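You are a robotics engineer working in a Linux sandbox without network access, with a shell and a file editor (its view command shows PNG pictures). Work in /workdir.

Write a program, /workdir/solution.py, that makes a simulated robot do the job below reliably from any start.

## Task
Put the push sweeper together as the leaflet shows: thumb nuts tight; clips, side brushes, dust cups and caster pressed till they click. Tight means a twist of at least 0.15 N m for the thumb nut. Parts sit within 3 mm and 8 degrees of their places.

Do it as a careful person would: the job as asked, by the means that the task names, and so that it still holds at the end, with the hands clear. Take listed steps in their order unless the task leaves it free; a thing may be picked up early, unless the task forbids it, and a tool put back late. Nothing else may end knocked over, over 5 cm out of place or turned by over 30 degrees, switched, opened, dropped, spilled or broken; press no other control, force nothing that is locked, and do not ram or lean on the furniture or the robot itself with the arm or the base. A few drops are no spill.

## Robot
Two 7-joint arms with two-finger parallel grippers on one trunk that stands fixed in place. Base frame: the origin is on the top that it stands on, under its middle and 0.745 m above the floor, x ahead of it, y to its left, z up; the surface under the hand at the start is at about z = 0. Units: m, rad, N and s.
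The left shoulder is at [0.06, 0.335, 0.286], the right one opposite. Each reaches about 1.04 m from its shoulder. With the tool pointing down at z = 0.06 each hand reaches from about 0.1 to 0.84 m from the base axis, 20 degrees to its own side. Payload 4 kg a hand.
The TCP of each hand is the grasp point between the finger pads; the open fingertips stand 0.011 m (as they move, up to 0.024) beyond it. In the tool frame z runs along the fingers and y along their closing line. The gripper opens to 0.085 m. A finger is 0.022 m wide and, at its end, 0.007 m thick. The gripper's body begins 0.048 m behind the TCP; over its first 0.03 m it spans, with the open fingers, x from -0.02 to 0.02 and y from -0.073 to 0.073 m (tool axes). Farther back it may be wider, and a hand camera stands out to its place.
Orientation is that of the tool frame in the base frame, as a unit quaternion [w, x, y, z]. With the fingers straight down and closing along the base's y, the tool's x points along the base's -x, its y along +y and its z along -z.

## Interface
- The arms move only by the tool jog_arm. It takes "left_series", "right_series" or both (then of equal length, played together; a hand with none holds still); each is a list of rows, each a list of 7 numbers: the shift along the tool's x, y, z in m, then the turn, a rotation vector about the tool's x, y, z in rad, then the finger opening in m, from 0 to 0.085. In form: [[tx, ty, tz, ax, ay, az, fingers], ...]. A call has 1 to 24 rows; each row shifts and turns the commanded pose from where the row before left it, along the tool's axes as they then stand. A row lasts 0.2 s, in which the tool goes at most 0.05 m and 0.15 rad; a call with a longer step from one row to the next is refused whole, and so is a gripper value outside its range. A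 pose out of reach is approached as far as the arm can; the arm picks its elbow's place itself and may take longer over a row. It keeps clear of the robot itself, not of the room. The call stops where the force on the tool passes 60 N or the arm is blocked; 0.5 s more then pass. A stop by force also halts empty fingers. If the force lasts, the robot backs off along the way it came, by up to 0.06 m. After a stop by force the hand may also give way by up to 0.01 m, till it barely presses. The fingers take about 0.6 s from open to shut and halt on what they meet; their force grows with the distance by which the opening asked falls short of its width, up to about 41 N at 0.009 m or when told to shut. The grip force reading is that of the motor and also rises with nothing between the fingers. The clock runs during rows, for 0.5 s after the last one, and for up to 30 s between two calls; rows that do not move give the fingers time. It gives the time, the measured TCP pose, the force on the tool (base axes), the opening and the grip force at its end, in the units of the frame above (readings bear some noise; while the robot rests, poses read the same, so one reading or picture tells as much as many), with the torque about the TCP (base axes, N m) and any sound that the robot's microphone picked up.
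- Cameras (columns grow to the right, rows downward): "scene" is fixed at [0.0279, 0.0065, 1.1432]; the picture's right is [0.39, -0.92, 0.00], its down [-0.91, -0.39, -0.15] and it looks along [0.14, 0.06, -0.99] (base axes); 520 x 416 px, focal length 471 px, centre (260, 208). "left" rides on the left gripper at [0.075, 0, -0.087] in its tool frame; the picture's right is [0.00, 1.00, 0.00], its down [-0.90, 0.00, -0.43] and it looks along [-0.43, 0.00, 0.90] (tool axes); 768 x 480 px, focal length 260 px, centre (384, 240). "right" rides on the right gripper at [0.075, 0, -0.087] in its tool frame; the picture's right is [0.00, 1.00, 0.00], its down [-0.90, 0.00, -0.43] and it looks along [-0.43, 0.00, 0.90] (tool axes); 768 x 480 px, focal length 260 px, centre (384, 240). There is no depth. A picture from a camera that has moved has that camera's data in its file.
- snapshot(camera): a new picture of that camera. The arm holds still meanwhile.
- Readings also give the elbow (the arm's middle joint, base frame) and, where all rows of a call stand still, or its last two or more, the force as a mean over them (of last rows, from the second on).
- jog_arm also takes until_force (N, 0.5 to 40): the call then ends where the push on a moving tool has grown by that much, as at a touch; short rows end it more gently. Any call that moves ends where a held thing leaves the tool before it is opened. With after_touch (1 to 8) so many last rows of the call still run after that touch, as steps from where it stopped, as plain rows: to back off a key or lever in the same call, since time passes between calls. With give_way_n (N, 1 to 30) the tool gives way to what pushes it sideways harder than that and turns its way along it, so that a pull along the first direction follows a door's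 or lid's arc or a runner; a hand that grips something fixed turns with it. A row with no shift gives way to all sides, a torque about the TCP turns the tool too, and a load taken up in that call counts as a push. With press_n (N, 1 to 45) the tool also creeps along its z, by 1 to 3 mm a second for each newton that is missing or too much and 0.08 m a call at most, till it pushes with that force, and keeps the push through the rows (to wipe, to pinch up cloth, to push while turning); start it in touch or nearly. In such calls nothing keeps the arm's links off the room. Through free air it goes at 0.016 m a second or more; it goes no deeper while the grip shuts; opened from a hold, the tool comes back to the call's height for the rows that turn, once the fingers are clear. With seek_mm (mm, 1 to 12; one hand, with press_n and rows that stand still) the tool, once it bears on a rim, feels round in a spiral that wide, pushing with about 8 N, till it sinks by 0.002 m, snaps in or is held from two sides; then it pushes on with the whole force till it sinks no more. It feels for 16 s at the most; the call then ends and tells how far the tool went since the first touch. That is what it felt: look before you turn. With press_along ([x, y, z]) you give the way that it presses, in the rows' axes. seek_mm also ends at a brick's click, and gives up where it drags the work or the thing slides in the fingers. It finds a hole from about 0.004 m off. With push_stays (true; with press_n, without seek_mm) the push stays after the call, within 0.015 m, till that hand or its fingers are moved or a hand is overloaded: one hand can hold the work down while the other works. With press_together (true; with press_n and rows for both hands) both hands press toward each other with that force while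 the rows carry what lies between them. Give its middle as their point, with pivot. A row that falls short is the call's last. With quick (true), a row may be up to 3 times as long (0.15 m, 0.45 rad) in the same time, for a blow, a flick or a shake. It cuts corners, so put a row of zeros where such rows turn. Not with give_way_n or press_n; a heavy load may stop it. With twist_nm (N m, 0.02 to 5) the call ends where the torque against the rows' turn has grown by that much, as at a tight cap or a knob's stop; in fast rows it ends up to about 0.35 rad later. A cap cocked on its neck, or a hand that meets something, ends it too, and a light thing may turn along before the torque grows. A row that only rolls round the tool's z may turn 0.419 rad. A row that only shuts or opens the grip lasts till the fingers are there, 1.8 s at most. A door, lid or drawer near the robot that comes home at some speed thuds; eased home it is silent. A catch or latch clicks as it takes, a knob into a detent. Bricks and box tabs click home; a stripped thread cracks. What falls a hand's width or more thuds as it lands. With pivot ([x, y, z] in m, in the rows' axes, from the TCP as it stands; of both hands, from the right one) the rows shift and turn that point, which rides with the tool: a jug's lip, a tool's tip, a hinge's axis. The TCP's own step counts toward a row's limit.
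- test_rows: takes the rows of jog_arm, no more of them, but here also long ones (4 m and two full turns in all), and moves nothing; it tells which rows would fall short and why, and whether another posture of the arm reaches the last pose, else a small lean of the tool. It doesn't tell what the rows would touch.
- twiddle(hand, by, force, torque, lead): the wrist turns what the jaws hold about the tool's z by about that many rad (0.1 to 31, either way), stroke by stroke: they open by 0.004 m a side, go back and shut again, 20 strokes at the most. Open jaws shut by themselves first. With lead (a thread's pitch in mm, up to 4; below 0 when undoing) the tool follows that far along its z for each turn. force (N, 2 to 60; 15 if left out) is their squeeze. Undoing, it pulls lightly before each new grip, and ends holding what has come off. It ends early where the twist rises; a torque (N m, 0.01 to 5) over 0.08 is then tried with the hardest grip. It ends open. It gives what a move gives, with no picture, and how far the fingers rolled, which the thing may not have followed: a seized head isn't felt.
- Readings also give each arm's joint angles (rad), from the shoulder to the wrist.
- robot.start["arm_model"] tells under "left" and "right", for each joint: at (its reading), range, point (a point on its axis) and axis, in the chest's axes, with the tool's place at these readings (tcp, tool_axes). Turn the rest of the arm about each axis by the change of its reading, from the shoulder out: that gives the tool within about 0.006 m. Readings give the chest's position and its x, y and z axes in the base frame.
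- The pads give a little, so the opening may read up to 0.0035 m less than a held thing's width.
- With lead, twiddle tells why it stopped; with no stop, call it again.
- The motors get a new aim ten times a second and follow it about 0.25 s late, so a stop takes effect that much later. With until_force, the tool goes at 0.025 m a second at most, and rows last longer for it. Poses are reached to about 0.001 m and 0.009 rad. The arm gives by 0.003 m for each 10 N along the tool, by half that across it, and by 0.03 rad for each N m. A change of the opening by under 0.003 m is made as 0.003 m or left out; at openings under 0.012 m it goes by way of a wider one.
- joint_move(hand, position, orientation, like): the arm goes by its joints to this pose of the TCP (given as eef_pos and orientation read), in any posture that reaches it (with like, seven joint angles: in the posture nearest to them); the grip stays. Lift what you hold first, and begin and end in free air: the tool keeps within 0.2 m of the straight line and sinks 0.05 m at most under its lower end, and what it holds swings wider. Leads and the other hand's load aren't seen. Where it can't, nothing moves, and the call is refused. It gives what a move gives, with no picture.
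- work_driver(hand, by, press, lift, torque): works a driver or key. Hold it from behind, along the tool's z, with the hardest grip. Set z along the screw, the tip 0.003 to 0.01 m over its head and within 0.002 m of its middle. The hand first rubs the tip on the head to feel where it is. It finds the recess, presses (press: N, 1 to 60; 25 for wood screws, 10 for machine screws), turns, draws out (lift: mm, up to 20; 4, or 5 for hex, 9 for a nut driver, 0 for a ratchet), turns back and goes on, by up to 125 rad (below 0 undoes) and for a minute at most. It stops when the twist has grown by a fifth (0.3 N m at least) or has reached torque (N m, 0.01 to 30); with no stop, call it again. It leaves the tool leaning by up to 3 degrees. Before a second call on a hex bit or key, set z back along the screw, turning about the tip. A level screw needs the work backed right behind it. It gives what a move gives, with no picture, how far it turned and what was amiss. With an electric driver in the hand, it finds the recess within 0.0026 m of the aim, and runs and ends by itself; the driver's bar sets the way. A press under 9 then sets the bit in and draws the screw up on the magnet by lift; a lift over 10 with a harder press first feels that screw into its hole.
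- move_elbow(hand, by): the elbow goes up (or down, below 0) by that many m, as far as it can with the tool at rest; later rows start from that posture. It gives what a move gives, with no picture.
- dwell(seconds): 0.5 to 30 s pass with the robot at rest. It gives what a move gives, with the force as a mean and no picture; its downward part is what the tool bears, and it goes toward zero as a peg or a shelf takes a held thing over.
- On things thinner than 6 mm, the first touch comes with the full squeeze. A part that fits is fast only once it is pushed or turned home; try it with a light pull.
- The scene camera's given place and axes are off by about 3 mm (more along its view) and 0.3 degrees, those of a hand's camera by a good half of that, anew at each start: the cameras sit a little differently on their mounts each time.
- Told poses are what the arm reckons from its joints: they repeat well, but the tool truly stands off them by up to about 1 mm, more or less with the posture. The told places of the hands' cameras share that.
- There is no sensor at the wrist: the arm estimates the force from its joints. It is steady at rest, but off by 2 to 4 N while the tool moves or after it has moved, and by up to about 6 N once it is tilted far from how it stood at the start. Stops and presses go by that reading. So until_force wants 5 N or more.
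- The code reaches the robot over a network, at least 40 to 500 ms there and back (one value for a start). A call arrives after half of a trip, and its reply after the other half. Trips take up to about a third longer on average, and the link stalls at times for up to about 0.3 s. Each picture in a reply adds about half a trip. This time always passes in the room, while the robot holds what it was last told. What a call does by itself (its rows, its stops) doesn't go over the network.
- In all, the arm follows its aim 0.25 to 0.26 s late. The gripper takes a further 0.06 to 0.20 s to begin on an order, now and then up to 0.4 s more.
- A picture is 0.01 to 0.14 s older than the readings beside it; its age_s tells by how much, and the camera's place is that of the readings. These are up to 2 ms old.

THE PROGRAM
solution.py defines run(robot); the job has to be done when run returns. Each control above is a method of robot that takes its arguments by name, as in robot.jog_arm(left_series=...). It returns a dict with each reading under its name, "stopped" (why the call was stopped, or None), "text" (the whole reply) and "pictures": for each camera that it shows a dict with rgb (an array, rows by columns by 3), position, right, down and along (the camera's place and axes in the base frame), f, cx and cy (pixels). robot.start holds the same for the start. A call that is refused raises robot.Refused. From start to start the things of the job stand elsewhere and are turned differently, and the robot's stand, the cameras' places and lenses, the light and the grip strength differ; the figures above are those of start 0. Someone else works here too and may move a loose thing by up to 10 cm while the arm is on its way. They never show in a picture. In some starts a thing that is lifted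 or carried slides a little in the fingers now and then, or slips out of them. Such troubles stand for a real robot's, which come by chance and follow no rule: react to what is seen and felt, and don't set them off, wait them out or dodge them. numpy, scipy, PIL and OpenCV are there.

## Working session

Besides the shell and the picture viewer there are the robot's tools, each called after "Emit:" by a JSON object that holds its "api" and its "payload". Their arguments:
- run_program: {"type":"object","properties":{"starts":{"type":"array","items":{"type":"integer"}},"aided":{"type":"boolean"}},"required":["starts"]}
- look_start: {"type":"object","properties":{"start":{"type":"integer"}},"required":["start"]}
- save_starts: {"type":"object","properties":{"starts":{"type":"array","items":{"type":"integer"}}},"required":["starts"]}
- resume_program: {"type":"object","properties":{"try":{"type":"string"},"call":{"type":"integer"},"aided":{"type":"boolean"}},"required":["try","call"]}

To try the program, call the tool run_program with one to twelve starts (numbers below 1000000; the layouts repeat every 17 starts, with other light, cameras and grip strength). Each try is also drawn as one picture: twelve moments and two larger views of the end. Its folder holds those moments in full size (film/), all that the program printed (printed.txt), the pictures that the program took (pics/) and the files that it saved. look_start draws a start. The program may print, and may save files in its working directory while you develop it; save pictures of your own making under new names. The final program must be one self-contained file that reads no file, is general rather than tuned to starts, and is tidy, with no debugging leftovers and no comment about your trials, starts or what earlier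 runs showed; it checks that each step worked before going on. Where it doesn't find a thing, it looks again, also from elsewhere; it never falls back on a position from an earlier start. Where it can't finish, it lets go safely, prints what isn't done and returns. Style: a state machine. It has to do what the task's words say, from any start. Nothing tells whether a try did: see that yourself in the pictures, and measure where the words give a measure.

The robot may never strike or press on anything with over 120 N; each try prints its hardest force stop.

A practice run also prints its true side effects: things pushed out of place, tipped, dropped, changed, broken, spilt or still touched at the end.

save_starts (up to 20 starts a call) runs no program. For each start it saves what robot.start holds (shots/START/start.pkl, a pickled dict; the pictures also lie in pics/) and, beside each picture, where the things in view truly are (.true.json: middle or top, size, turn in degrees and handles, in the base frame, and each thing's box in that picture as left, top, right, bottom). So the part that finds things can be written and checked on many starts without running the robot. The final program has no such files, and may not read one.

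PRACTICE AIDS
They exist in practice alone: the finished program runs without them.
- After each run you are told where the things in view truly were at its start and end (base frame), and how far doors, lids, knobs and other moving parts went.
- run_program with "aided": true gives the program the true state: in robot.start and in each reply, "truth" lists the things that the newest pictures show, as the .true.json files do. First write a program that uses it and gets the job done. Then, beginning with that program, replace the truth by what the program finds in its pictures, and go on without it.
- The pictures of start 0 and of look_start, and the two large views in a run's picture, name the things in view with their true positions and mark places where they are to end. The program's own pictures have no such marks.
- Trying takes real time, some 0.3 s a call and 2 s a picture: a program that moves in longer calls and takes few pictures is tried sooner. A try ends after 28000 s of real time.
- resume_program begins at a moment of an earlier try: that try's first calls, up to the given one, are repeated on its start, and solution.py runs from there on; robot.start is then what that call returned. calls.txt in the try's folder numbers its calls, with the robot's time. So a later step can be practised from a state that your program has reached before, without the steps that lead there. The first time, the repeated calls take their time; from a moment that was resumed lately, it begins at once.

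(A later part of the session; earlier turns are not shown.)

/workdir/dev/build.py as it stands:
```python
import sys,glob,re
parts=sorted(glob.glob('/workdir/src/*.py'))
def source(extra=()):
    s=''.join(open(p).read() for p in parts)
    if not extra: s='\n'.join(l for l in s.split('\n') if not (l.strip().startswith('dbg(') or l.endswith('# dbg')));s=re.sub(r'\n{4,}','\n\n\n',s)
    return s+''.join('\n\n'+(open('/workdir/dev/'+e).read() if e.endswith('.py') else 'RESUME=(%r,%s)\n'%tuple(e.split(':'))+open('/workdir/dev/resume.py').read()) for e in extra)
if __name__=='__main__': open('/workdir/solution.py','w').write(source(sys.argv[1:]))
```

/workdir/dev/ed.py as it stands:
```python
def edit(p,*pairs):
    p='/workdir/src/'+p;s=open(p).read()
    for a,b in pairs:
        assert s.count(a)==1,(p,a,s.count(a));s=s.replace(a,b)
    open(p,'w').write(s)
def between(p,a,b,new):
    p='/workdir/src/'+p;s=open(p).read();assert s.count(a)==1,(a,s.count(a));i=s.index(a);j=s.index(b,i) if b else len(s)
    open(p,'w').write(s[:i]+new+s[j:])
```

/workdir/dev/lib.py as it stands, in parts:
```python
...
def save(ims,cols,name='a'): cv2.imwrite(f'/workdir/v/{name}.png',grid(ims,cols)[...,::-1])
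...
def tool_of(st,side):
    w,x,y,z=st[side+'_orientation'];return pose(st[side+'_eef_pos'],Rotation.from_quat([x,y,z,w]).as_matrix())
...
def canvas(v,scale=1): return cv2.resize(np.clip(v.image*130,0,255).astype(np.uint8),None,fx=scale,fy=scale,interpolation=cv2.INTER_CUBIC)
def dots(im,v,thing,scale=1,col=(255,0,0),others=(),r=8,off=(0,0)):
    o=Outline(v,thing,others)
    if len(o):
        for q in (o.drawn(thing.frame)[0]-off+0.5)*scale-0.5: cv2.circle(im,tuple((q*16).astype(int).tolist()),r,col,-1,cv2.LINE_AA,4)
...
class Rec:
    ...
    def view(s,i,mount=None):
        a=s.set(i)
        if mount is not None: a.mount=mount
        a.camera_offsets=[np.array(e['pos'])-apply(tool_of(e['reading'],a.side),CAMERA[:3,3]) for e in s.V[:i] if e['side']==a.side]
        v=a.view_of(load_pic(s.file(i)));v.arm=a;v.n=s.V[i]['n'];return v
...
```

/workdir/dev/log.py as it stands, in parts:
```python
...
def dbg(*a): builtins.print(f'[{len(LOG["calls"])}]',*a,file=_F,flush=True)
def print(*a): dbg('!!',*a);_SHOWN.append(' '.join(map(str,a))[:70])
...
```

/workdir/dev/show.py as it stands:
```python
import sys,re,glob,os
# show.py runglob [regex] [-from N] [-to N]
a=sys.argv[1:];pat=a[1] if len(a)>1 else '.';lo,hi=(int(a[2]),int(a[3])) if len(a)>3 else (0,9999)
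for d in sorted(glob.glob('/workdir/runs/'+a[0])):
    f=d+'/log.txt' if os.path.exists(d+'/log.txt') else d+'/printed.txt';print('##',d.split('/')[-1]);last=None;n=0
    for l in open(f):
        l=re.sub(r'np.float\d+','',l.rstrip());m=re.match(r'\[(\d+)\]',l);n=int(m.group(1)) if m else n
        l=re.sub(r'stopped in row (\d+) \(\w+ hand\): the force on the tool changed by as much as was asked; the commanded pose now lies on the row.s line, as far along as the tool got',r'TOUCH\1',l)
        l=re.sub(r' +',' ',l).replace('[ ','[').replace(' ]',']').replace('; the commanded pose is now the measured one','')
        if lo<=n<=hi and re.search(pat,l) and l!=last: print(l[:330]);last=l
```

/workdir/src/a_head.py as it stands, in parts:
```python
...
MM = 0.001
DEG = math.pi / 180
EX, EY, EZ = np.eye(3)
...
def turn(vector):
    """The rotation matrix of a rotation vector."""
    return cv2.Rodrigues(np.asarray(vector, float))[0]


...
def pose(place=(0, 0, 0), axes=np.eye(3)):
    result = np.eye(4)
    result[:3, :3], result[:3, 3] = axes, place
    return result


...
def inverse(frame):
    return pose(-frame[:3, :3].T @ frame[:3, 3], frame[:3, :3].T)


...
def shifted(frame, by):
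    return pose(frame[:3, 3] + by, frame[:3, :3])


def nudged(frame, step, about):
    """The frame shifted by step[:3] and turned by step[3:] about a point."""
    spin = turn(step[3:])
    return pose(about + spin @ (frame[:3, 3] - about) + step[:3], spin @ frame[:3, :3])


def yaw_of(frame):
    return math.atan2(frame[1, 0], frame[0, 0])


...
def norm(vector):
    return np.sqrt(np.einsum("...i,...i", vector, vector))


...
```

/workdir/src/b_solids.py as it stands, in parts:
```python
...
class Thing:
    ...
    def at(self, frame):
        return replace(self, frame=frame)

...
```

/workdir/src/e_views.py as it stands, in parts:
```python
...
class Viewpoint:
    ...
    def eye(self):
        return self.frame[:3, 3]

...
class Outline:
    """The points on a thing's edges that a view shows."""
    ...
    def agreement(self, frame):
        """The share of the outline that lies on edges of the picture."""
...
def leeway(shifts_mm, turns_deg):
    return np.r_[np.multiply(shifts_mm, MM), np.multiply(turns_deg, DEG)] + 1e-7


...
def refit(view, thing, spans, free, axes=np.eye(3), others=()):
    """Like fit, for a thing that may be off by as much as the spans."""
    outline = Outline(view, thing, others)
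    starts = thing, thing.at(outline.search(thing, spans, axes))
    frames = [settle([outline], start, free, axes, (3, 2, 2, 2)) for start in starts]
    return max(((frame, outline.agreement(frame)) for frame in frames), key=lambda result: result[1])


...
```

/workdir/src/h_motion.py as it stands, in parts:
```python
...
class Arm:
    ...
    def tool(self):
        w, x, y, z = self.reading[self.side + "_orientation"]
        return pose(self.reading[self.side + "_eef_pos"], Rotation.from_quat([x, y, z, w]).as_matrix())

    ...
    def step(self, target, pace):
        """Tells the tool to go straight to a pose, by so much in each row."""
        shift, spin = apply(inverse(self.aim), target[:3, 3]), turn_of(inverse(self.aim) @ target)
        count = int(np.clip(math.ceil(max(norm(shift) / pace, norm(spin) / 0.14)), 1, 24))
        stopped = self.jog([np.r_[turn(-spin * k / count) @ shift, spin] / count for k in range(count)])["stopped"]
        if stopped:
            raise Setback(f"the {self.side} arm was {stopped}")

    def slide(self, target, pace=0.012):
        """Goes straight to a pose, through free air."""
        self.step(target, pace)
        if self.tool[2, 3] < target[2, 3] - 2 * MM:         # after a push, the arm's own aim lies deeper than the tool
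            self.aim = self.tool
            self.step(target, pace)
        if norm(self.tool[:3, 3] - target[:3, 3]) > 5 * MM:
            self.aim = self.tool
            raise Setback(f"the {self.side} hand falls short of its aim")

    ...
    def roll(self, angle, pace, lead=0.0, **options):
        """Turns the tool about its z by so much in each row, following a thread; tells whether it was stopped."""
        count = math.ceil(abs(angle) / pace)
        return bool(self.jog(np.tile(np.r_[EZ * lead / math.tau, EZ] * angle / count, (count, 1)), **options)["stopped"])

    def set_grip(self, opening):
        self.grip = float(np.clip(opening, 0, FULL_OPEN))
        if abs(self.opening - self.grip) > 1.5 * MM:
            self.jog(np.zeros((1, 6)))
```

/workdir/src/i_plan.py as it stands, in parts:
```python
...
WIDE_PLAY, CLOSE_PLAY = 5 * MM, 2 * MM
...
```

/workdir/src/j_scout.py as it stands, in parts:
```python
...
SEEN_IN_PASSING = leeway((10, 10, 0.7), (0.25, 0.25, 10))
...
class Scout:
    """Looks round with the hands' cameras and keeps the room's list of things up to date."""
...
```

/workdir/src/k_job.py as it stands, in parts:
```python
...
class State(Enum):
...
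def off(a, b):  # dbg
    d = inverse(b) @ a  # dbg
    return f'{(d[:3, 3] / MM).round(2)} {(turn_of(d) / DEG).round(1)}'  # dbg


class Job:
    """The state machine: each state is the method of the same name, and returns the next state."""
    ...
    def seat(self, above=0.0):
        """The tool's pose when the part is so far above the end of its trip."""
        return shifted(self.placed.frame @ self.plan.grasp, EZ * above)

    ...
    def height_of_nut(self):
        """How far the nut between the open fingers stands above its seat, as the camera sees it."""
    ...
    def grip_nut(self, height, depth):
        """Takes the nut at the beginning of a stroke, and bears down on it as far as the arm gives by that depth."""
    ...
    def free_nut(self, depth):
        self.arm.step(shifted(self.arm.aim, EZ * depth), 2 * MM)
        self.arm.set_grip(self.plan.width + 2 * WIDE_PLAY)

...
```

View /workdir/v/a.png

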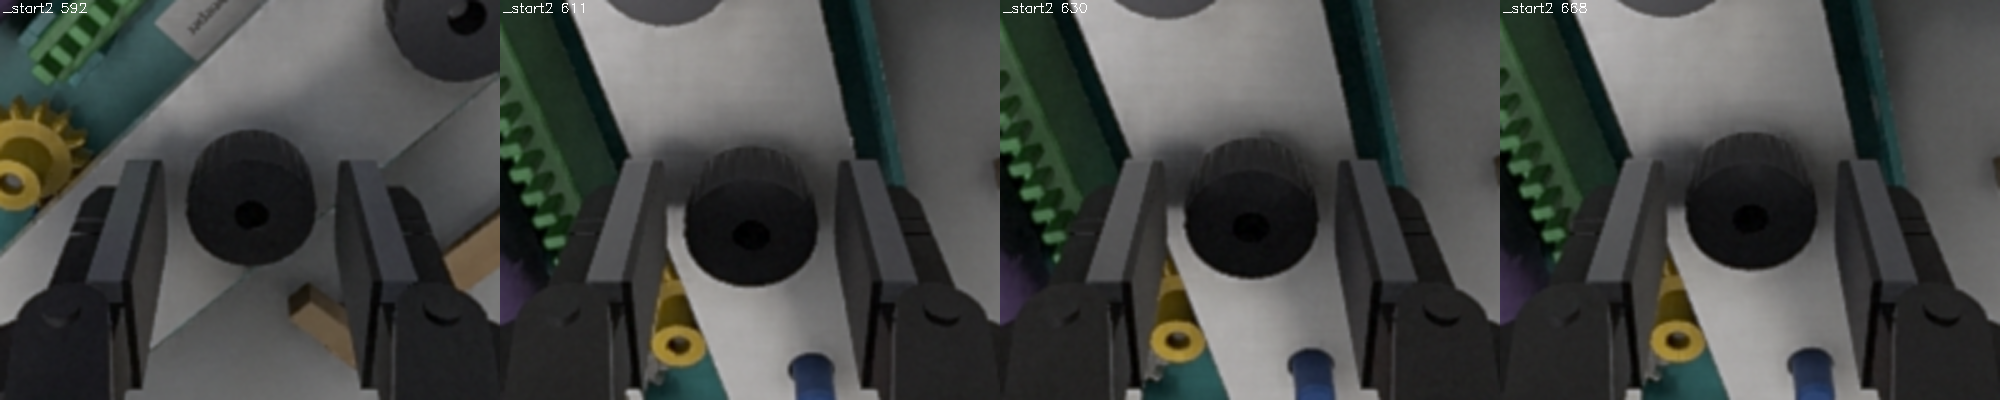

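```bash
cd /workdir/dev; cat > t32.py <<'E'
from lib import *
R=[]
for run in sys.argv[1:]:
    r=Rec(run);C=r.log['calls'];last={s:r.log['start'] for s in('left','right')}
    for n,(c,a,rep) in enumerate(C):
        if c=='snapshot': continue
        side=a.get('hand') or ('left' if 'left_series' in a else 'right');T0=tool_of(last[side],side);T=tool_of(rep,side);last[side]=rep
        if c!='jog_arm' or 'press_n' in a or rep['stopped'] or (run.startswith('017') and n<562): continue
        rows=np.array(a[side+'_series'])
        if len(rows)<7: continue
        A=np.eye(4)
        for w in rows: A=A@pose(w[:3],turn(w[3:6]))
        D=inverse(T0)@T
        if norm(A[:3,3])<0.008: print(run,n+1,len(rows),'roll',round(rows[0,5],3),'cmd',(A[:3,3]/MM).round(2),'got',(D[:3,3]/MM).round(2),list(a)[1:])
E
python t32.py 015_start0 017_start2 | cut -c1-160 | tail -50; python - <<'E'
from lib import *
r=Rec('017_start2');print(r.log['calls'][595][2]['text'][-900:])
E
```

```text
015_start0 576 18 roll -0.095 cmd [-0.25 -0.61 -0.59] got [ 0.15 -0.33 -0.2 ] []
015_start0 579 18 roll -0.095 cmd [ 0.12 -0.43 -1.18] got [ 0.14 -0.53 -2.4 ] []
015_start0 582 18 roll -0.096 cmd [-0.71 -0.75  0.37] got [-0.73 -0.79  0.21] []
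015_start0 585 18 roll -0.095 cmd [-0.28 -0.31 -0.01] got [-0.17 -0.48 -0.11] []
015_start0 588 17 roll -0.096 cmd [-1.25 -0.68  0.34] got [-1.29 -1.1  -0.31] []
015_start0 691 15 roll 0.096 cmd [-0.29 -1.14 -0.17] got [-0.17 -1.15  0.2 ] []
015_start0 694 17 roll 0.1 cmd [-0.03 -1.03  0.03] got [-0.61 -1.04  0.69] []
015_start0 697 17 roll 0.099 cmd [-1.21 -0.33  0.5 ] got [-1.96 -1.26  0.79] []
015_start0 700 17 roll 0.1 cmd [-0.51 -0.51 -0.33] got [-1.03 -0.06  0.29] []
015_start0 703 18 roll 0.096 cmd [ 0.68 -0.38 -0.26] got [ 0.33 -0.25 -0.2 ] []
017_start2 593 8 roll -0.131 cmd [-0.04  0.46  6.27] got [0.79 0.49 5.9 ] []
017_start2 596 11 roll 0.19 cmd [0.   0.   0.33] got [ 0.22 -0.05  0.3 ] ['twist_nm']
017_start2 599 15 roll -0.14 cmd [-0.  0. -0.] got [0.11 1.11 0.4 ] []
017_start2 602 11 roll 0.19 cmd [0.   0.   0.33] got [ 1.19 -0.64  0.29] ['twist_nm']
017_start2 605 15 roll -0.14 cmd [-0.  0. -0.] got [ 0.99 -0.18 -0.2 ] []
017_start2 608 11 roll 0.19 cmd [0.   0.   0.33] got [-0.44 -0.32  0.3 ] ['twist_nm']
017_start2 612 15 roll -0.14 cmd [-0.19  0.1   0.05] got [-0.34  0.62 -0.5 ] []
017_start2 615 11 roll 0.19 cmd [0.   0.   0.33] got [-0.44  0.51  0.4 ] ['twist_nm']
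017_start2 618 15 roll -0.14 cmd [-0.  0. -0.] got [0.04 0.51 0.1 ] []
017_start2 621 11 roll 0.19 cmd [0.   0.   0.33] got [0.  0.  0.4] ['twist_nm']
017_start2 624 15 roll -0.14 cmd [-0.  0. -0.] got [ 0.98  0.13 -0.4 ] []
017_start2 627 11 roll 0.19 cmd [0.   0.   0.33] got [ 0.41 -0.    0.3 ] ['twist_nm']
017_start2 631 15 roll -0.14 cmd [ 0.59 -0.08  0.17] got [ 0.74 -0.32 -0.5 ] []
017_start2 634 11 roll 0.19 cmd [0.   0.   0.33] got [ 0.32 -0.03  0.3 ] ['twist_nm']
017_start2 637 15 roll -0.14 cmd [-0.  0. -0.] got [ 0.02  0.41 -0.6 ] []
017_start2 640 11 roll 0.19 cmd [0.   0.   0.33] got [0.  0.  0.3] ['twist_nm']
017_start2 643 15 roll -0.14 cmd [-0.  0. -0.] got [ 0.22  0.04 -0.6 ] []
017_start2 646 11 roll 0.19 cmd [0.   0.   0.33] got [-0.17  0.27  0.4 ] ['twist_nm']
017_start2 650 15 roll -0.14 cmd [0.07 0.11 0.13] got [ 0.15  0.16 -0.3 ] []
017_start2 653 11 roll 0.19 cmd [0.   0.   0.33] got [0.1  0.02 0.3 ] ['twist_nm']
017_start2 656 15 roll -0.14 cmd [-0.  0. -0.] got [-0.21 -0.36 -0.6 ] []
017_start2 659 11 roll 0.19 cmd [0.   0.   0.33] got [-0.8   0.32  0.3 ] ['twist_nm']
017_start2 662 15 roll -0.14 cmd [-0.  0. -0.] got [ 0.29 -0.08 -0.4 ] []
017_start2 665 11 roll 0.19 cmd [0.   0.   0.33] got [ 0.77 -0.23  0.3 ] ['twist_nm']
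017_start2 669 15 roll -0.14 cmd [ 0.17 -0.29 -0.08] got [ 0.51 -0.04 -0.1 ] []
017_start2 672 11 roll 0.19 cmd [0.   0.   0.33] got [-0.34  0.12  0.4 ] ['twist_nm']
017_start2 675 15 roll -0.14 cmd [-0.  0. -0.] got [-0.37 -0.21 -0.5 ] []
017_start2 678 11 roll 0.19 cmd [0.   0.   0.33] got [ 0.53 -0.08  0.4 ] ['twist_nm']
017_start2 681 15 roll -0.14 cmd [-0.  0. -0.] got [ 0.56  0.15 -0.2 ] []
time: 1221.9
left_eef_pos: [0.2826, 0.3899, 0.5]
left_orientation: [0.002, 0.992, 0.128, -0.001]
left_wrist_force: [0.8, -2.3, 0.6]
left_moment: [0.42, -0.01, -0.05]
left_width: 0.0852
left_finger_force: 0.0
left_joint angles: [-0.223, -0.154, 0.038, 1.375, 0.002, 1.923, 0.005]
left_elbow: [-0.004, 0.321, 0.7021]
right_eef_pos: [0.3611, 0.1243, 0.0699]
right_orientation: [0.0, 0.799, 0.601, 0.001]
right_wrist_force: [-0.5, 0.0, 3.6]
right_moment: [-0.08, 0.06, 0.07]
right_width: 0.0245
right_finger_force: 34.7
right_joint angles: [1.114, 0.803, 0.229, 1.466, -0.209, 0.894, 0.468]
right_elbow: [0.199, -0.06, 0.5769]
right joints allow a turn about the tool's z of: [4.189, -3.491]
chest position: [-0.0, 0.0001, 0.2858]
chest axes: [[1.0, 0.0, 0.0], [0.0, 1.0, 0.0], [0.0, 0.0, 1.0]]
```

```bash
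cd /workdir/dev; python - <<'E'
from ed import *
edit('h_motion.py',("        if self.tool[2, 3] < target[2, 3] - 2 * MM:         # after a push, the arm's own aim lies deeper than the tool\n",
"        if norm(self.tool[:3, 3] - target[:3, 3]) > 2 * MM:         # after a push, the arm's own aim lies elsewhere\n"))
E
cd ..; python dev/build.py log.py 015_start2:562 e5.py
```

```text
(no output)
```

Emit:
{"api": "resume_program", "payload": {"try": "015_start2", "call": 562}}

```text
start 2: the program ran to its end; ended at 1462 s after 193 calls; force stops 0; side effects: none; picture: runs/018_start2/film.png
truly, at the start (base frame, m): sweeper shell middle [0.304, 0.146, 0.023], turned -90.0 degrees; small gear middle [0.223, 0.365, 0.01], turned 45.0 degrees; middle gear middle [0.091, 0.426, 0.01], turned 21.0 degrees; large gear middle [0.385, 0.355, 0.019], turned -36.0 degrees; sweeper wheel middle [0.451, -0.195, 0.033], turned -90.0 degrees; small gear middle [0.526, -0.184, 0.01], turned -30.0 degrees; middle gear middle [0.28, -0.225, 0.01], turned -85.0 degrees; sweeper wheel middle [0.449, -0.248, 0.033], turned -90.0 degrees; brush roller middle [0.451, -0.089, 0.033], turned -90.0 degrees; lint comb middle [0.071, 0.509, 0.019], turned -5.0 degrees; gear cover middle [0.45, 0.143, 0.013], turned -89.0 degrees; axle clip middle [0.449, 0.351, 0.008], turned 79.0 degrees; dust cup middle [0.288, 0.543, 0.017], turned 169.0 degrees; thumb nut middle [0.514, 0.413, 0.008], turned 85.0 degrees; side brush middle [0.481, 0.572, 0.009], turned -2.0 degrees; axle clip middle [0.145, 0.208, 0.008], turned 73.0 degrees
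truly, at the end (base frame, m): sweeper shell middle [0.3, 0.151, 0.023], turned -91.0 degrees; small gear middle [0.304, 0.061, 0.021], turned -86.0 degrees; middle gear middle [0.327, 0.075, 0.021], turned -15.0 degrees; large gear middle [0.363, 0.236, 0.03], turned 113.0 degrees; sweeper wheel middle [0.278, 0.039, 0.031], turned -91.0 degrees; small gear middle [0.308, 0.241, 0.021], turned -160.0 degrees; middle gear middle [0.33, 0.227, 0.021], turned 93.0 degrees; large gear middle [0.359, 0.063, 0.03], turned 59.0 degrees; sweeper wheel middle [0.284, 0.265, 0.031], turned -91.0 degrees; brush roller middle [0.281, 0.151, 0.031], turned -92.0 degrees; lint comb middle [0.316, 0.151, 0.023], turned -91.0 degrees; gear cover middle [0.361, 0.15, 0.035], turned -91.0 degrees; axle clip middle [0.279, 0.067, 0.037], turned -92.0 degrees; dust cup middle [0.288, 0.543, 0.017], turned 169.0 degrees; thumb nut middle [0.362, 0.177, 0.045], turned -24.0 degrees; side brush middle [0.481, 0.572, 0.009], turned -2.0 degrees
1 msgs: not done: side brush (2), caster (1), dust cup (2) cpu 5
```

```bash
cd /workdir; python dev/show.py 018_start2 '.' 660 990 | cut -c1-200 | head -150
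```

```text
## 018_start2
[666] stroke False 0.17 0.24 [-1.9 0.2 4.3] [-0.07 0.15 -1.45] [-0.3 0.2 120.1]
[669] placed thumb nut 1 [0.71 0.71] [0. 0.02 1.62] [-0.5 -0.3 0.5]
[669] gap 1.0 shell yaw -1.2 [0.27 0.02 -0.31] [0. -0. -0.] [1.13 0.81 0.25 1.47 -0.23 0.88 -0.57]
[673] stroke False 0.12 0.22 [-1. 0. 3.9] [-0.2 0.13 -0.94] [0.2 -0.1 119.9]
[679] stroke False 0.05 0.09 [0.2 0.5 3.5] [-0.33 0.55 -0.84] [-0. 0.1 120.1]
[685] stroke False 0.25 0.01 [-2.4 -0.9 3.3] [-0.27 0.2 -0.64] [0.2 0.3 120.1]
[688] placed thumb nut 1 [0.7 0.7] [-0.08 0.04 0.66] [-0.2 -0. -0.]
[688] gap 1.0 shell yaw -1.4 [-0.01 -0.86 0.2] [0. 0. 0.2] [1.13 0.81 0.25 1.48 -0.24 0.88 -0.56]
[688] TIGHTEN 1386.1
[692] slow True 0.01 0.2 [-1.1 0.5 -0.1] [0.14 -0.08 -1.14] [-0.2 -0.1 30.5] stopped in row 13 (right hand): the torque grew by the amount asked
[693] dwell 0.21 [-1. 0.8 -0.6] [0.14 -0.08 -1.14] [-0.2 -0.1 30.5]
[694] open 0.24 [-0.9 0.6 -0.9] [0.14 -0.08 -1.04] [-0.2 -0.1 30.5]
[696] placed thumb nut 1 [0.65 0.65] [0.02 -0.12 0.82] [-0.6 -0.6 -0.5]
[696] gap 4.4 shell yaw -1.5 [-0.52 -0.21 0.03] [-0.1 0.1 0.1] [0.9 0.81 -0.15 1.46 0.15 0.88 0.7]
[700] twist 0 0.059 [-1.9 -1.6 9.5] [-0.11 0.22 -0.37] [0.3 0. 1.] 24.8
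[701] twist 1 0.03 [-2.4 -2.7 9.8] [-0.11 0.22 -0.37] [0.2 -0. 2.6] 24.8
[702] twist 2 -0.13 [-1.4 -2.7 10.3] [-0.11 0.22 -0.37] [0.2 -0. 4.1] 24.8
[703] twist 3 -0.15 [-0.5 -2.1 8.7] [-0.04 0.29 -0.37] [0.2 -0. 5.7] 24.8
[704] twist 4 -0.089 [-0.4 -2.7 8.5] [-0.04 0.29 -0.37] [0.2 -0. 6.9] 24.8
[705] twist 5 -0.09 [-1.2 -3. 8.9] [-0.04 0.29 -0.37] [0.2 -0. 8.5] 24.8
[706] twist 6 -0.03 [-2.4 -2.7 8.6] [-0.04 0.29 -0.37] [0.2 -0. 9.8] 24.8
[707] twist 7 0.04 [-2.2 -3.1 9.] [0.04 0.36 -0.37] [0.2 -0. 11.3] 24.8
[708] twist 8 0.06 [-1.7 -2.7 8.6] [0.04 0.36 -0.37] [0.2 -0. 12.8] 24.8
[709] twist 9 0.12 [-1.3 -2.7 8.6] [0.04 0.36 -0.37] [0.2 -0. 14.2] 24.8
[710] twist 10 0.17 [-1.1 -2.7 9.2] [0.04 0.36 -0.37] [0.2 -0. 15.8] 24.8
[711] twist 11 0.12 [-1.2 -2.9 9.7] [0.11 0.43 -0.37] [0.2 -0. 17.] 24.8
[712] twist 12 0.17 [-1.3 -1.6 8.2] [0.18 0.35 -0.37] [0.2 -0. 18.6] 24.8
[713] twist 13 0.12 [-0.5 -2.1 7.8] [0.18 0.35 -0.37] [0.2 0.1 19.7] 24.8
[714] twist 14 0.05 [-1.6 -2.5 7.3] [0.18 0.35 -0.37] [0.2 -0. 21.3] 24.8
[715] twist 15 0.04 [-1.8 -1.6 7.7] [0.18 0.35 -0.37] [0.2 0.1 22.9] 24.8
[716] twist 16 0.08 [-1.5 -1.3 8.8] [0.18 0.35 -0.37] [0.1 0.1 24.1] 24.8
[717] twist 17 0.06 [-1.7 -0.8 9.3] [0.18 0.35 -0.27] [0.1 0.1 25.8] 24.8
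[718] twist 18 0.11 [-1.6 -0.9 9.4] [0.18 0.35 -0.27] [0.1 0.1 26.9] 24.8
[719] twist 19 0.08 [-1.9 -1.3 9.8] [0.18 0.35 -0.27] [0.1 0.1 28.6] 24.8
[720] twist 20 0.121 [-2.1 -1.2 10.] [0.18 0.35 -0.27] [0.1 0.1 29.9] 24.8
[721] twist 21 0.14 [-1.3 0.4 10.7] [0.18 0.35 -0.27] [0.2 0.2 31.5] 24.8
[723] let go 0.07 0.21 0.15 0.13
[724] placed thumb nut 1 [0.68 0.68] [-0.05 -0.24 0.75] [-0.6 -0.2 -0.1]
[724] gap 0.2 shell yaw -1.5 [0.2 -0.04 0.05] [-0. -0. 0.] [0.89 0.82 -0.16 1.47 0.15 0.87 0.68]
[728] twist 0 -0.07 [-2.8 -4.1 13.4] [-0.3 0.4 -0.22] [-0. 0.1 1.1] 24.8
[729] twist 1 -0.06 [-2.4 -4. 15.] [-0.23 0.47 -0.22] [-0. 0.1 2.8] 24.8
[730] twist 2 -0.08 [-3.6 -4.4 14.3] [-0.16 0.54 -0.22] [-0. 0.1 4.1] 24.8
[731] twist 3 -0.19 [-3.1 -4.2 15.1] [-0.23 0.61 -0.22] [-0.1 0.1 5.4] 24.8
[732] twist 4 -0.06 [-3.7 -4.4 14.5] [-0.15 0.68 -0.22] [-0.1 0.1 7.1] 24.8
[733] twist 5 -0.11 [-2.6 -1.8 12.6] [-0.15 0.68 -0.22] [-0.1 0.2 8.3] 24.8
[734] twist 6 -0.07 [-2.1 -2. 13.4] [-0.09 0.61 -0.22] [-0.2 0.2 10.] 24.8
[735] twist 7 -0.18 [-2.6 -1.7 13.9] [-0.09 0.61 -0.22] [-0.2 0.2 11.2] 24.8
[736] twist 8 -0.161 [-2.5 -2.7 14.5] [-0.01 0.68 -0.12] [-0.1 0.2 12.8] 24.8
[737] twist 9 -0.141 [-1.3 -2.7 13.6] [-0.01 0.68 -0.12] [-0.2 0.2 14.2] 24.8
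[738] twist 10 -0.132 [-1.8 -3.3 13.8] [-0.01 0.68 -0.02] [-0.3 0.3 15.3] 24.8
[739] twist 11 -0.101 [-1.3 -2.7 13.4] [-0.08 0.75 -0.02] [-0.1 0.2 17.1] 24.8
[740] twist 12 -0.091 [-1.3 -2.5 13.9] [-0.08 0.75 -0.02] [-0.2 0.3 18.3] 24.8
[741] twist 13 -0.071 [-0.7 -1.5 14.1] [-0.01 0.82 0.08] [-0.2 0.3 19.8] 24.8
[742] twist 14 -0.112 [-1.3 -1.5 13.5] [-0.01 0.82 0.08] [-0.3 0.3 21.3] 24.8
[743] twist 15 -0.142 [-0.9 -1.7 14.3] [0.06 0.89 0.18] [-0.2 0.3 22.6] 24.8
[744] twist 16 -0.074 [-0.8 -1.8 13.6] [0.06 0.89 0.18] [-0.3 0.4 24.1] 24.8
[745] twist 17 -0.101 [-0.4 -2.7 13.9] [0.2 0.88 0.18] [-0.3 0. 25.5] 24.8
[746] twist 18 -0.061 [-1. -2.6 13.3] [0.14 0.96 0.28] [-0.2 0.1 26.7] 24.8
[747] twist 19 -0.162 [-1.8 -0.9 13.8] [0.14 0.96 0.28] [-0.2 0.4 28.4] 24.8
[748] twist 20 -0.15 [-2.7 -2.1 13.3] [0.14 1.1 0.28] [-0.1 0.2 29.6] 24.8
[749] twist 21 -0.051 [-2.4 -2.8 13.4] [0.07 1.17 0.28] [-0.2 0.1 31.4] 24.8
[751] let go 0.24 0.19 0.18 0.2
[752] placed thumb nut 1 [0.66 0.65] [-0.08 -0.22 0.6] [-0.6 -0.2 0.]
[752] gap -0.6 shell yaw -1.7 [0.09 0.07 -0.08] [-0. -0. 0.1] [0.9 0.81 -0.15 1.47 0.14 0.87 0.69]
[752] RELEASE 1457.6
[754] CHECK 1461.4
[755] placed thumb nut 1 [0.64 0.64] [-0.09 -0.02 0.65] [0.1 0.1 -0.3]
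[755] RECORD 1461.4
[755] !! not done: side brush (2), caster (1), dust cup (2)
```

```bash
cd /workdir/dev; cat > e5.py <<'E'
def tighten(self):
    arm=self.arm;y0=yaw_of(self.room.shell.frame)
    for k in range(6):
        self.grip_nut(0.2*MM,8*MM);slack=arm.twist;tw=[]
        for j in range(14):
            arm.roll(0.075,0.075);tw.append(round(arm.twist,2))
        dbg('  steps',round(slack,2),tw,arm.force,off(arm.tool,self.seat()))
        self.free_nut(8*MM);dbg('  free',round(arm.twist,2));self.height_of_nut()
        if abs(yaw_of(self.room.shell.frame)-y0)>4*DEG: break
    for depth in (2,5,8,12,16):
        self.grip_nut(0,depth*MM);slack=arm.twist;tw=[]
        for k in range(12):
            arm.roll(0.02,0.02);tw.append(round(arm.twist,2))
        dbg('  depth',depth,round(slack,2),tw,arm.force,off(arm.tool,self.seat()))
        held=arm.twist;arm.step(shifted(arm.aim,EZ*depth*MM),2*MM);up=arm.twist;arm.set_grip(self.plan.width+2*WIDE_PLAY)
        dbg('  let go',round(held,2),round(up,2),round(arm.twist,2));self.height_of_nut()
    self.is_tight=True
    return State.RELEASE
Job.tighten=tighten
_record=Job.record
def record(self):
    _record(self);return State.DONE
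Job.record=record
Job.recover=lambda self: State.DONE
def track(self,view,others=()):
    shell=self.room.shell;about=shell.frame[:3,:3]@np.array([0.0611,-0.027,0])+shell.frame[:3,3];hiding=self.room.fitted+list(others)
    o=Outline(view,shell,hiding);best=(0,None)
    fr=[nudged(shell.frame,np.r_[0,0,0,0,0,a*DEG],about) for a in np.arange(-64,4,1.0)]
    f=max(fr,key=lambda f:Outline(view,shell.at(f),[t.at(f@inverse(shell.frame)@t.frame) for t in hiding],400).agreement(f))
    self.room.shell=shell.at(f);return _track(self,view,others)
_track=Scout.track_shell
_t=Job.tighten
def tg(self):
    Scout.track_shell=track;return _t(self)
Job.tighten=tg
E
cd ..; python dev/build.py log.py 015_start2:562 e5.py
```

```text
(no output)
```

Emit:
{"api": "resume_program", "payload": {"try": "015_start2", "call": 562}}

```text
start 2: the program ran to its end; ended at 1587 s after 302 calls; force stops 0; side effects: none; picture: runs/019_start2/film.png
truly, at the start (base frame, m): sweeper shell middle [0.304, 0.146, 0.023], turned -90.0 degrees; small gear middle [0.223, 0.365, 0.01], turned 45.0 degrees; middle gear middle [0.091, 0.426, 0.01], turned 21.0 degrees; large gear middle [0.385, 0.355, 0.019], turned -36.0 degrees; sweeper wheel middle [0.451, -0.195, 0.033], turned -90.0 degrees; small gear middle [0.526, -0.184, 0.01], turned -30.0 degrees; middle gear middle [0.28, -0.225, 0.01], turned -85.0 degrees; sweeper wheel middle [0.449, -0.248, 0.033], turned -90.0 degrees; brush roller middle [0.451, -0.089, 0.033], turned -90.0 degrees; lint comb middle [0.071, 0.509, 0.019], turned -5.0 degrees; gear cover middle [0.45, 0.143, 0.013], turned -89.0 degrees; axle clip middle [0.449, 0.351, 0.008], turned 79.0 degrees; dust cup middle [0.288, 0.543,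 0.017], turned 169.0 degrees; thumb nut middle [0.514, 0.413, 0.008], turned 85.0 degrees; side brush middle [0.481, 0.572, 0.009], turned -2.0 degrees; axle clip middle [0.145, 0.208, 0.008], turned 73.0 degrees
truly, at the end (base frame, m): sweeper shell middle [0.314, 0.174, 0.023], turned -117.0 degrees; small gear middle [0.278, 0.092, 0.021], turned -113.0 degrees; middle gear middle [0.305, 0.094, 0.021], turned -40.0 degrees; large gear middle [0.408, 0.223, 0.03], turned 88.0 degrees; sweeper wheel middle [0.246, 0.083, 0.031], turned -118.0 degrees; small gear middle [0.361, 0.251, 0.021], turned 173.0 degrees; middle gear middle [0.375, 0.229, 0.021], turned 67.0 degrees; large gear middle [0.329, 0.069, 0.03], turned 33.0 degrees; sweeper wheel middle [0.35, 0.283, 0.031], turned -117.0 degrees; brush roller middle [0.297, 0.182, 0.031], turned -117.0 degrees; lint comb middle [0.328, 0.167, 0.023], turned -117.0 degrees; gear cover middle [0.369, 0.147, 0.034], turned -118.0 degrees; axle clip middle [0.259, 0.108, 0.037], turned -118.0 degrees; dust cup middle [0.288, 0.543, 0.017], turned 169.0 degrees; thumb nut middle [0.381, 0.17, 0.045], turned -50.0 degrees; side brush middle [0.481, 0.572, 0.009], turned -2.0 degrees
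2 msgs: TIGHTEN: the thumb nut is not on its stud | not done: thumb nut (1), side brush (2), caster (1), dust cup (2) cpu 22
```

```bash
cd /workdir; python dev/show.py 019_start2 '.' 684 1190 | cut -c1-220 | head -150
```

```text
## 019_start2
[686] stroke False 0.12 0.01 [-0.8 -1.9 3.2] [0.35 1.08 -1.71] [0.1 0.1 120.3]
[689] placed thumb nut 1 [0.72 0.72] [-0.07 -0.18 0.75] [-0.5 0.6 0.6]
[689] gap 1.5 shell yaw -1.0 [1.03 0.34 0.11] [0. -0. 0.] [1.17 0.82 0.32 1.46 -0.29 0.9 -1.83]
[689] TIGHTEN 1379.3
[706] steps 0.05 [0.15, 0.1, 0.18, 0.24, 0.09, 0.13, 0.06, 0.11, 0.11, 0.2, 0.21, 0.29, 0.18, 0.15] [-2.7 -4.1 13.5] [1.03 1.45 -1.92] [-0.2 0.2 60.6]
[708] free 0.08
[709] placed thumb nut 1 [0.68 0.68] [-0.07 -0.11 0.42] [-0.2 -0.2 0.1]
[709] gap 1.9 shell yaw -1.0 [0.3 -0.28 0.09] [-0. -0.1 -0.] [1.02 0.81 0.05 1.45 -0.04 0.88 -0.99]
[727] steps 0.02 [0.1, 0.1, 0.08, 0.19, 0.19, 0.1, 0.11, 0.09, 0.03, 0.14, 0.17, 0.09, 0.18, 0.16] [-2.7 -3. 13.9] [0.79 0.07 0.39] [0.3 0.3 60.2]
[729] free 0.21
[730] placed thumb nut 1 [0.69 0.7] [0.03 -0.11 0.32] [-0.1 0. -0.1]
[730] gap -0.6 shell yaw -1.1 [-0.34 -0.65 -0.24] [-0. 0.1 0.2] [1.02 0.81 0.05 1.46 -0.05 0.87 -0.97]
[747] steps -0.01 [0.11, 0.1, 0.14, 0.23, 0.11, 0.15, 0.04, -0.0, 0.19, 0.17, 0.09, 0.11, 0.05, 0.07] [-0.9 -3.1 13.2] [1.04 -0.41 0.63] [0.4 0.2 60.2]
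[749] free 0.17
[750] placed thumb nut 1 [0.69 0.69] [0.14 -0.01 0.12] [-0. -0.2 0.3]
[750] gap -0.2 shell yaw -1.3 [0.01 -0.47 0.4] [0. 0. 0.2] [1.03 0.81 0.06 1.46 -0.06 0.87 -0.97]
[767] steps 0.14 [0.16, 0.16, 0.18, 0.13, 0.15, 0.14, 0.06, 0.18, 0.08, 0.21, 0.08, 0.1, 0.23, 0.17] [-2.2 -2.2 13.6] [0.9 0.03 0.24] [0.1 0.2 59.8]
[769] free 0.18
[770] placed thumb nut 1 [0.69 0.69] [0.05 -0.01 -0.14] [-0.2 -0.2 -0.2]
[770] gap -0.6 shell yaw -1.4 [-0.49 -0.22 -0.22] [-0. -0. 0.1] [1.03 0.81 0.06 1.46 -0.06 0.87 -0.97]
[787] steps 0.14 [0.26, 0.23, 0.22, 0.24, 0.15, 0.27, 0.44, 0.53, 0.48, 0.45, 0.38, 0.23, 0.2, 0.41] [1.4 1. 7.9] [1.47 0.19 3.16] [0.3 0.3 59.9]
[789] free 0.19
[790] placed thumb nut 1 [0.7 0.7] [0.07 -0.13 0.01] [-0.1 -0.2 -0.2]
[790] gap -0.6 shell yaw -1.7 [0.09 -0.24 0.15] [-0. 0. 0.3] [1.03 0.81 0.07 1.46 -0.07 0.88 -0.97]
[807] steps -0.12 [0.31, 0.56, 0.51, 0.38, 0.36, 0.22, 0.39, 0.44, 0.66, 0.53, 0.56, 0.38, 0.41, 0.44] [0.2 1.2 7.4] [1.37 0.78 3.21] [-0.1 0.2 59.5]
[809] free 0.17
[810] placed thumb nut 1 [0.7 0.7] [-0.1 -0.25 -0.09] [-0.1 -0.5 1.7]
[810] gap -0.9 shell yaw -22.3 [-0.62 -1.18 -0.16] [0. -0.1 20.5] [1.03 0.81 0.07 1.45 -0.07 0.88 -0.97]
[825] depth 2 0.08 [0.19, 0.3, 0.43, 0.25, 0.33, 0.36, 0.46, 0.41, 0.46, 0.31, 0.28, 0.35] [-1.4 0.9 2.4] [0.09 -0.26 0.17] [0.1 0.3 13.3]
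[827] let go 0.35 0.32 0.15
[828] placed thumb nut 1 [0.75 0.75] [0.01 -0.27 -0.05] [-0.1 -0.7 1.5]
[828] gap -0.3 shell yaw -26.1 [-0.77 0.37 -0.05] [0. 0.1 3.9] [0.97 0.81 -0.04 1.46 0.04 0.87 -0.61]
[843] depth 5 0.24 [0.37, 0.31, 0.32, 0.4, 0.34, 0.38, 0.4, 0.43, 0.42, 0.43, 0.46, 0.57] [-1.1 0. 6.9] [0.75 0.12 0.72] [0.4 0.3 13.1]
[845] let go 0.57 0.24 0.08
[846] placed thumb nut 1 [0.73 0.73] [-0.08 -0.2 -0.18] [-0.1 -0.4 0.7]
[846] gap -0.7 shell yaw -26.8 [-1.73 -0.69 0.26] [0. 0. 0.7] [0.97 0.81 -0.03 1.47 0.02 0.86 -0.66]
[861] depth 8 0.08 [0.19, 0.18, 0.18, 0.25, 0.22, 0.24, 0.21, 0.15, 0.36, 0.41, 0.39, 0.48] [-1.2 -1.9 10.8] [1.15 0.26 1.37] [0.3 0.3 13.2]
[863] let go 0.48 0.08 0.14
[864] shell 0.62 0.7 [2.24 -3.08 -0.01] [0. -0. 2.1]
[864] placed thumb nut 1 [0.31 0.36] [-0.13 -0.38 2.48] [0.4 -0.4 0.5]
[864] gap -1.1 shell yaw -27.7 [0.73 3.18 -0.16] [-0. 0. 0.9] [0.98 0.81 -0.03 1.47 0.02 0.87 -0.67]
[864] !! TIGHTEN: the thumb nut is not on its stud
[864] RECOVER 1586.8
[864] !! not done: thumb nut (1), side brush (2), caster (1), dust cup (2)
```

```bash
cd /workdir/dev; cat > t33.py <<'E'
from lib import *
r=Rec('019_start2');ims=[]
for n in (846,864):
    i=r.at(n);v=r.view(i);sh=r.room.shell;hid=r.room.fitted
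    im=canvas(v,1.3)
    for spans in (leeway((5,5,0),(0,0,2)),):
        f,a=refit(v,sh,spans,SEEN_IN_PASSING,others=hid);print(n,a,off(f,sh.frame))
    dots(im,v,sh.at(f),1.3,(255,255,0),hid);ims.append(im)
save(ims,2)
E
python t33.py
```

```text
846 0.8537602815823329 [-1.13 -0.35 -0.26] [ 0.   0.  -0.7]
864 0.8689456586049402 [ 3.53 -2.74  0.05] [ 0.  -0.  -0.9]
```

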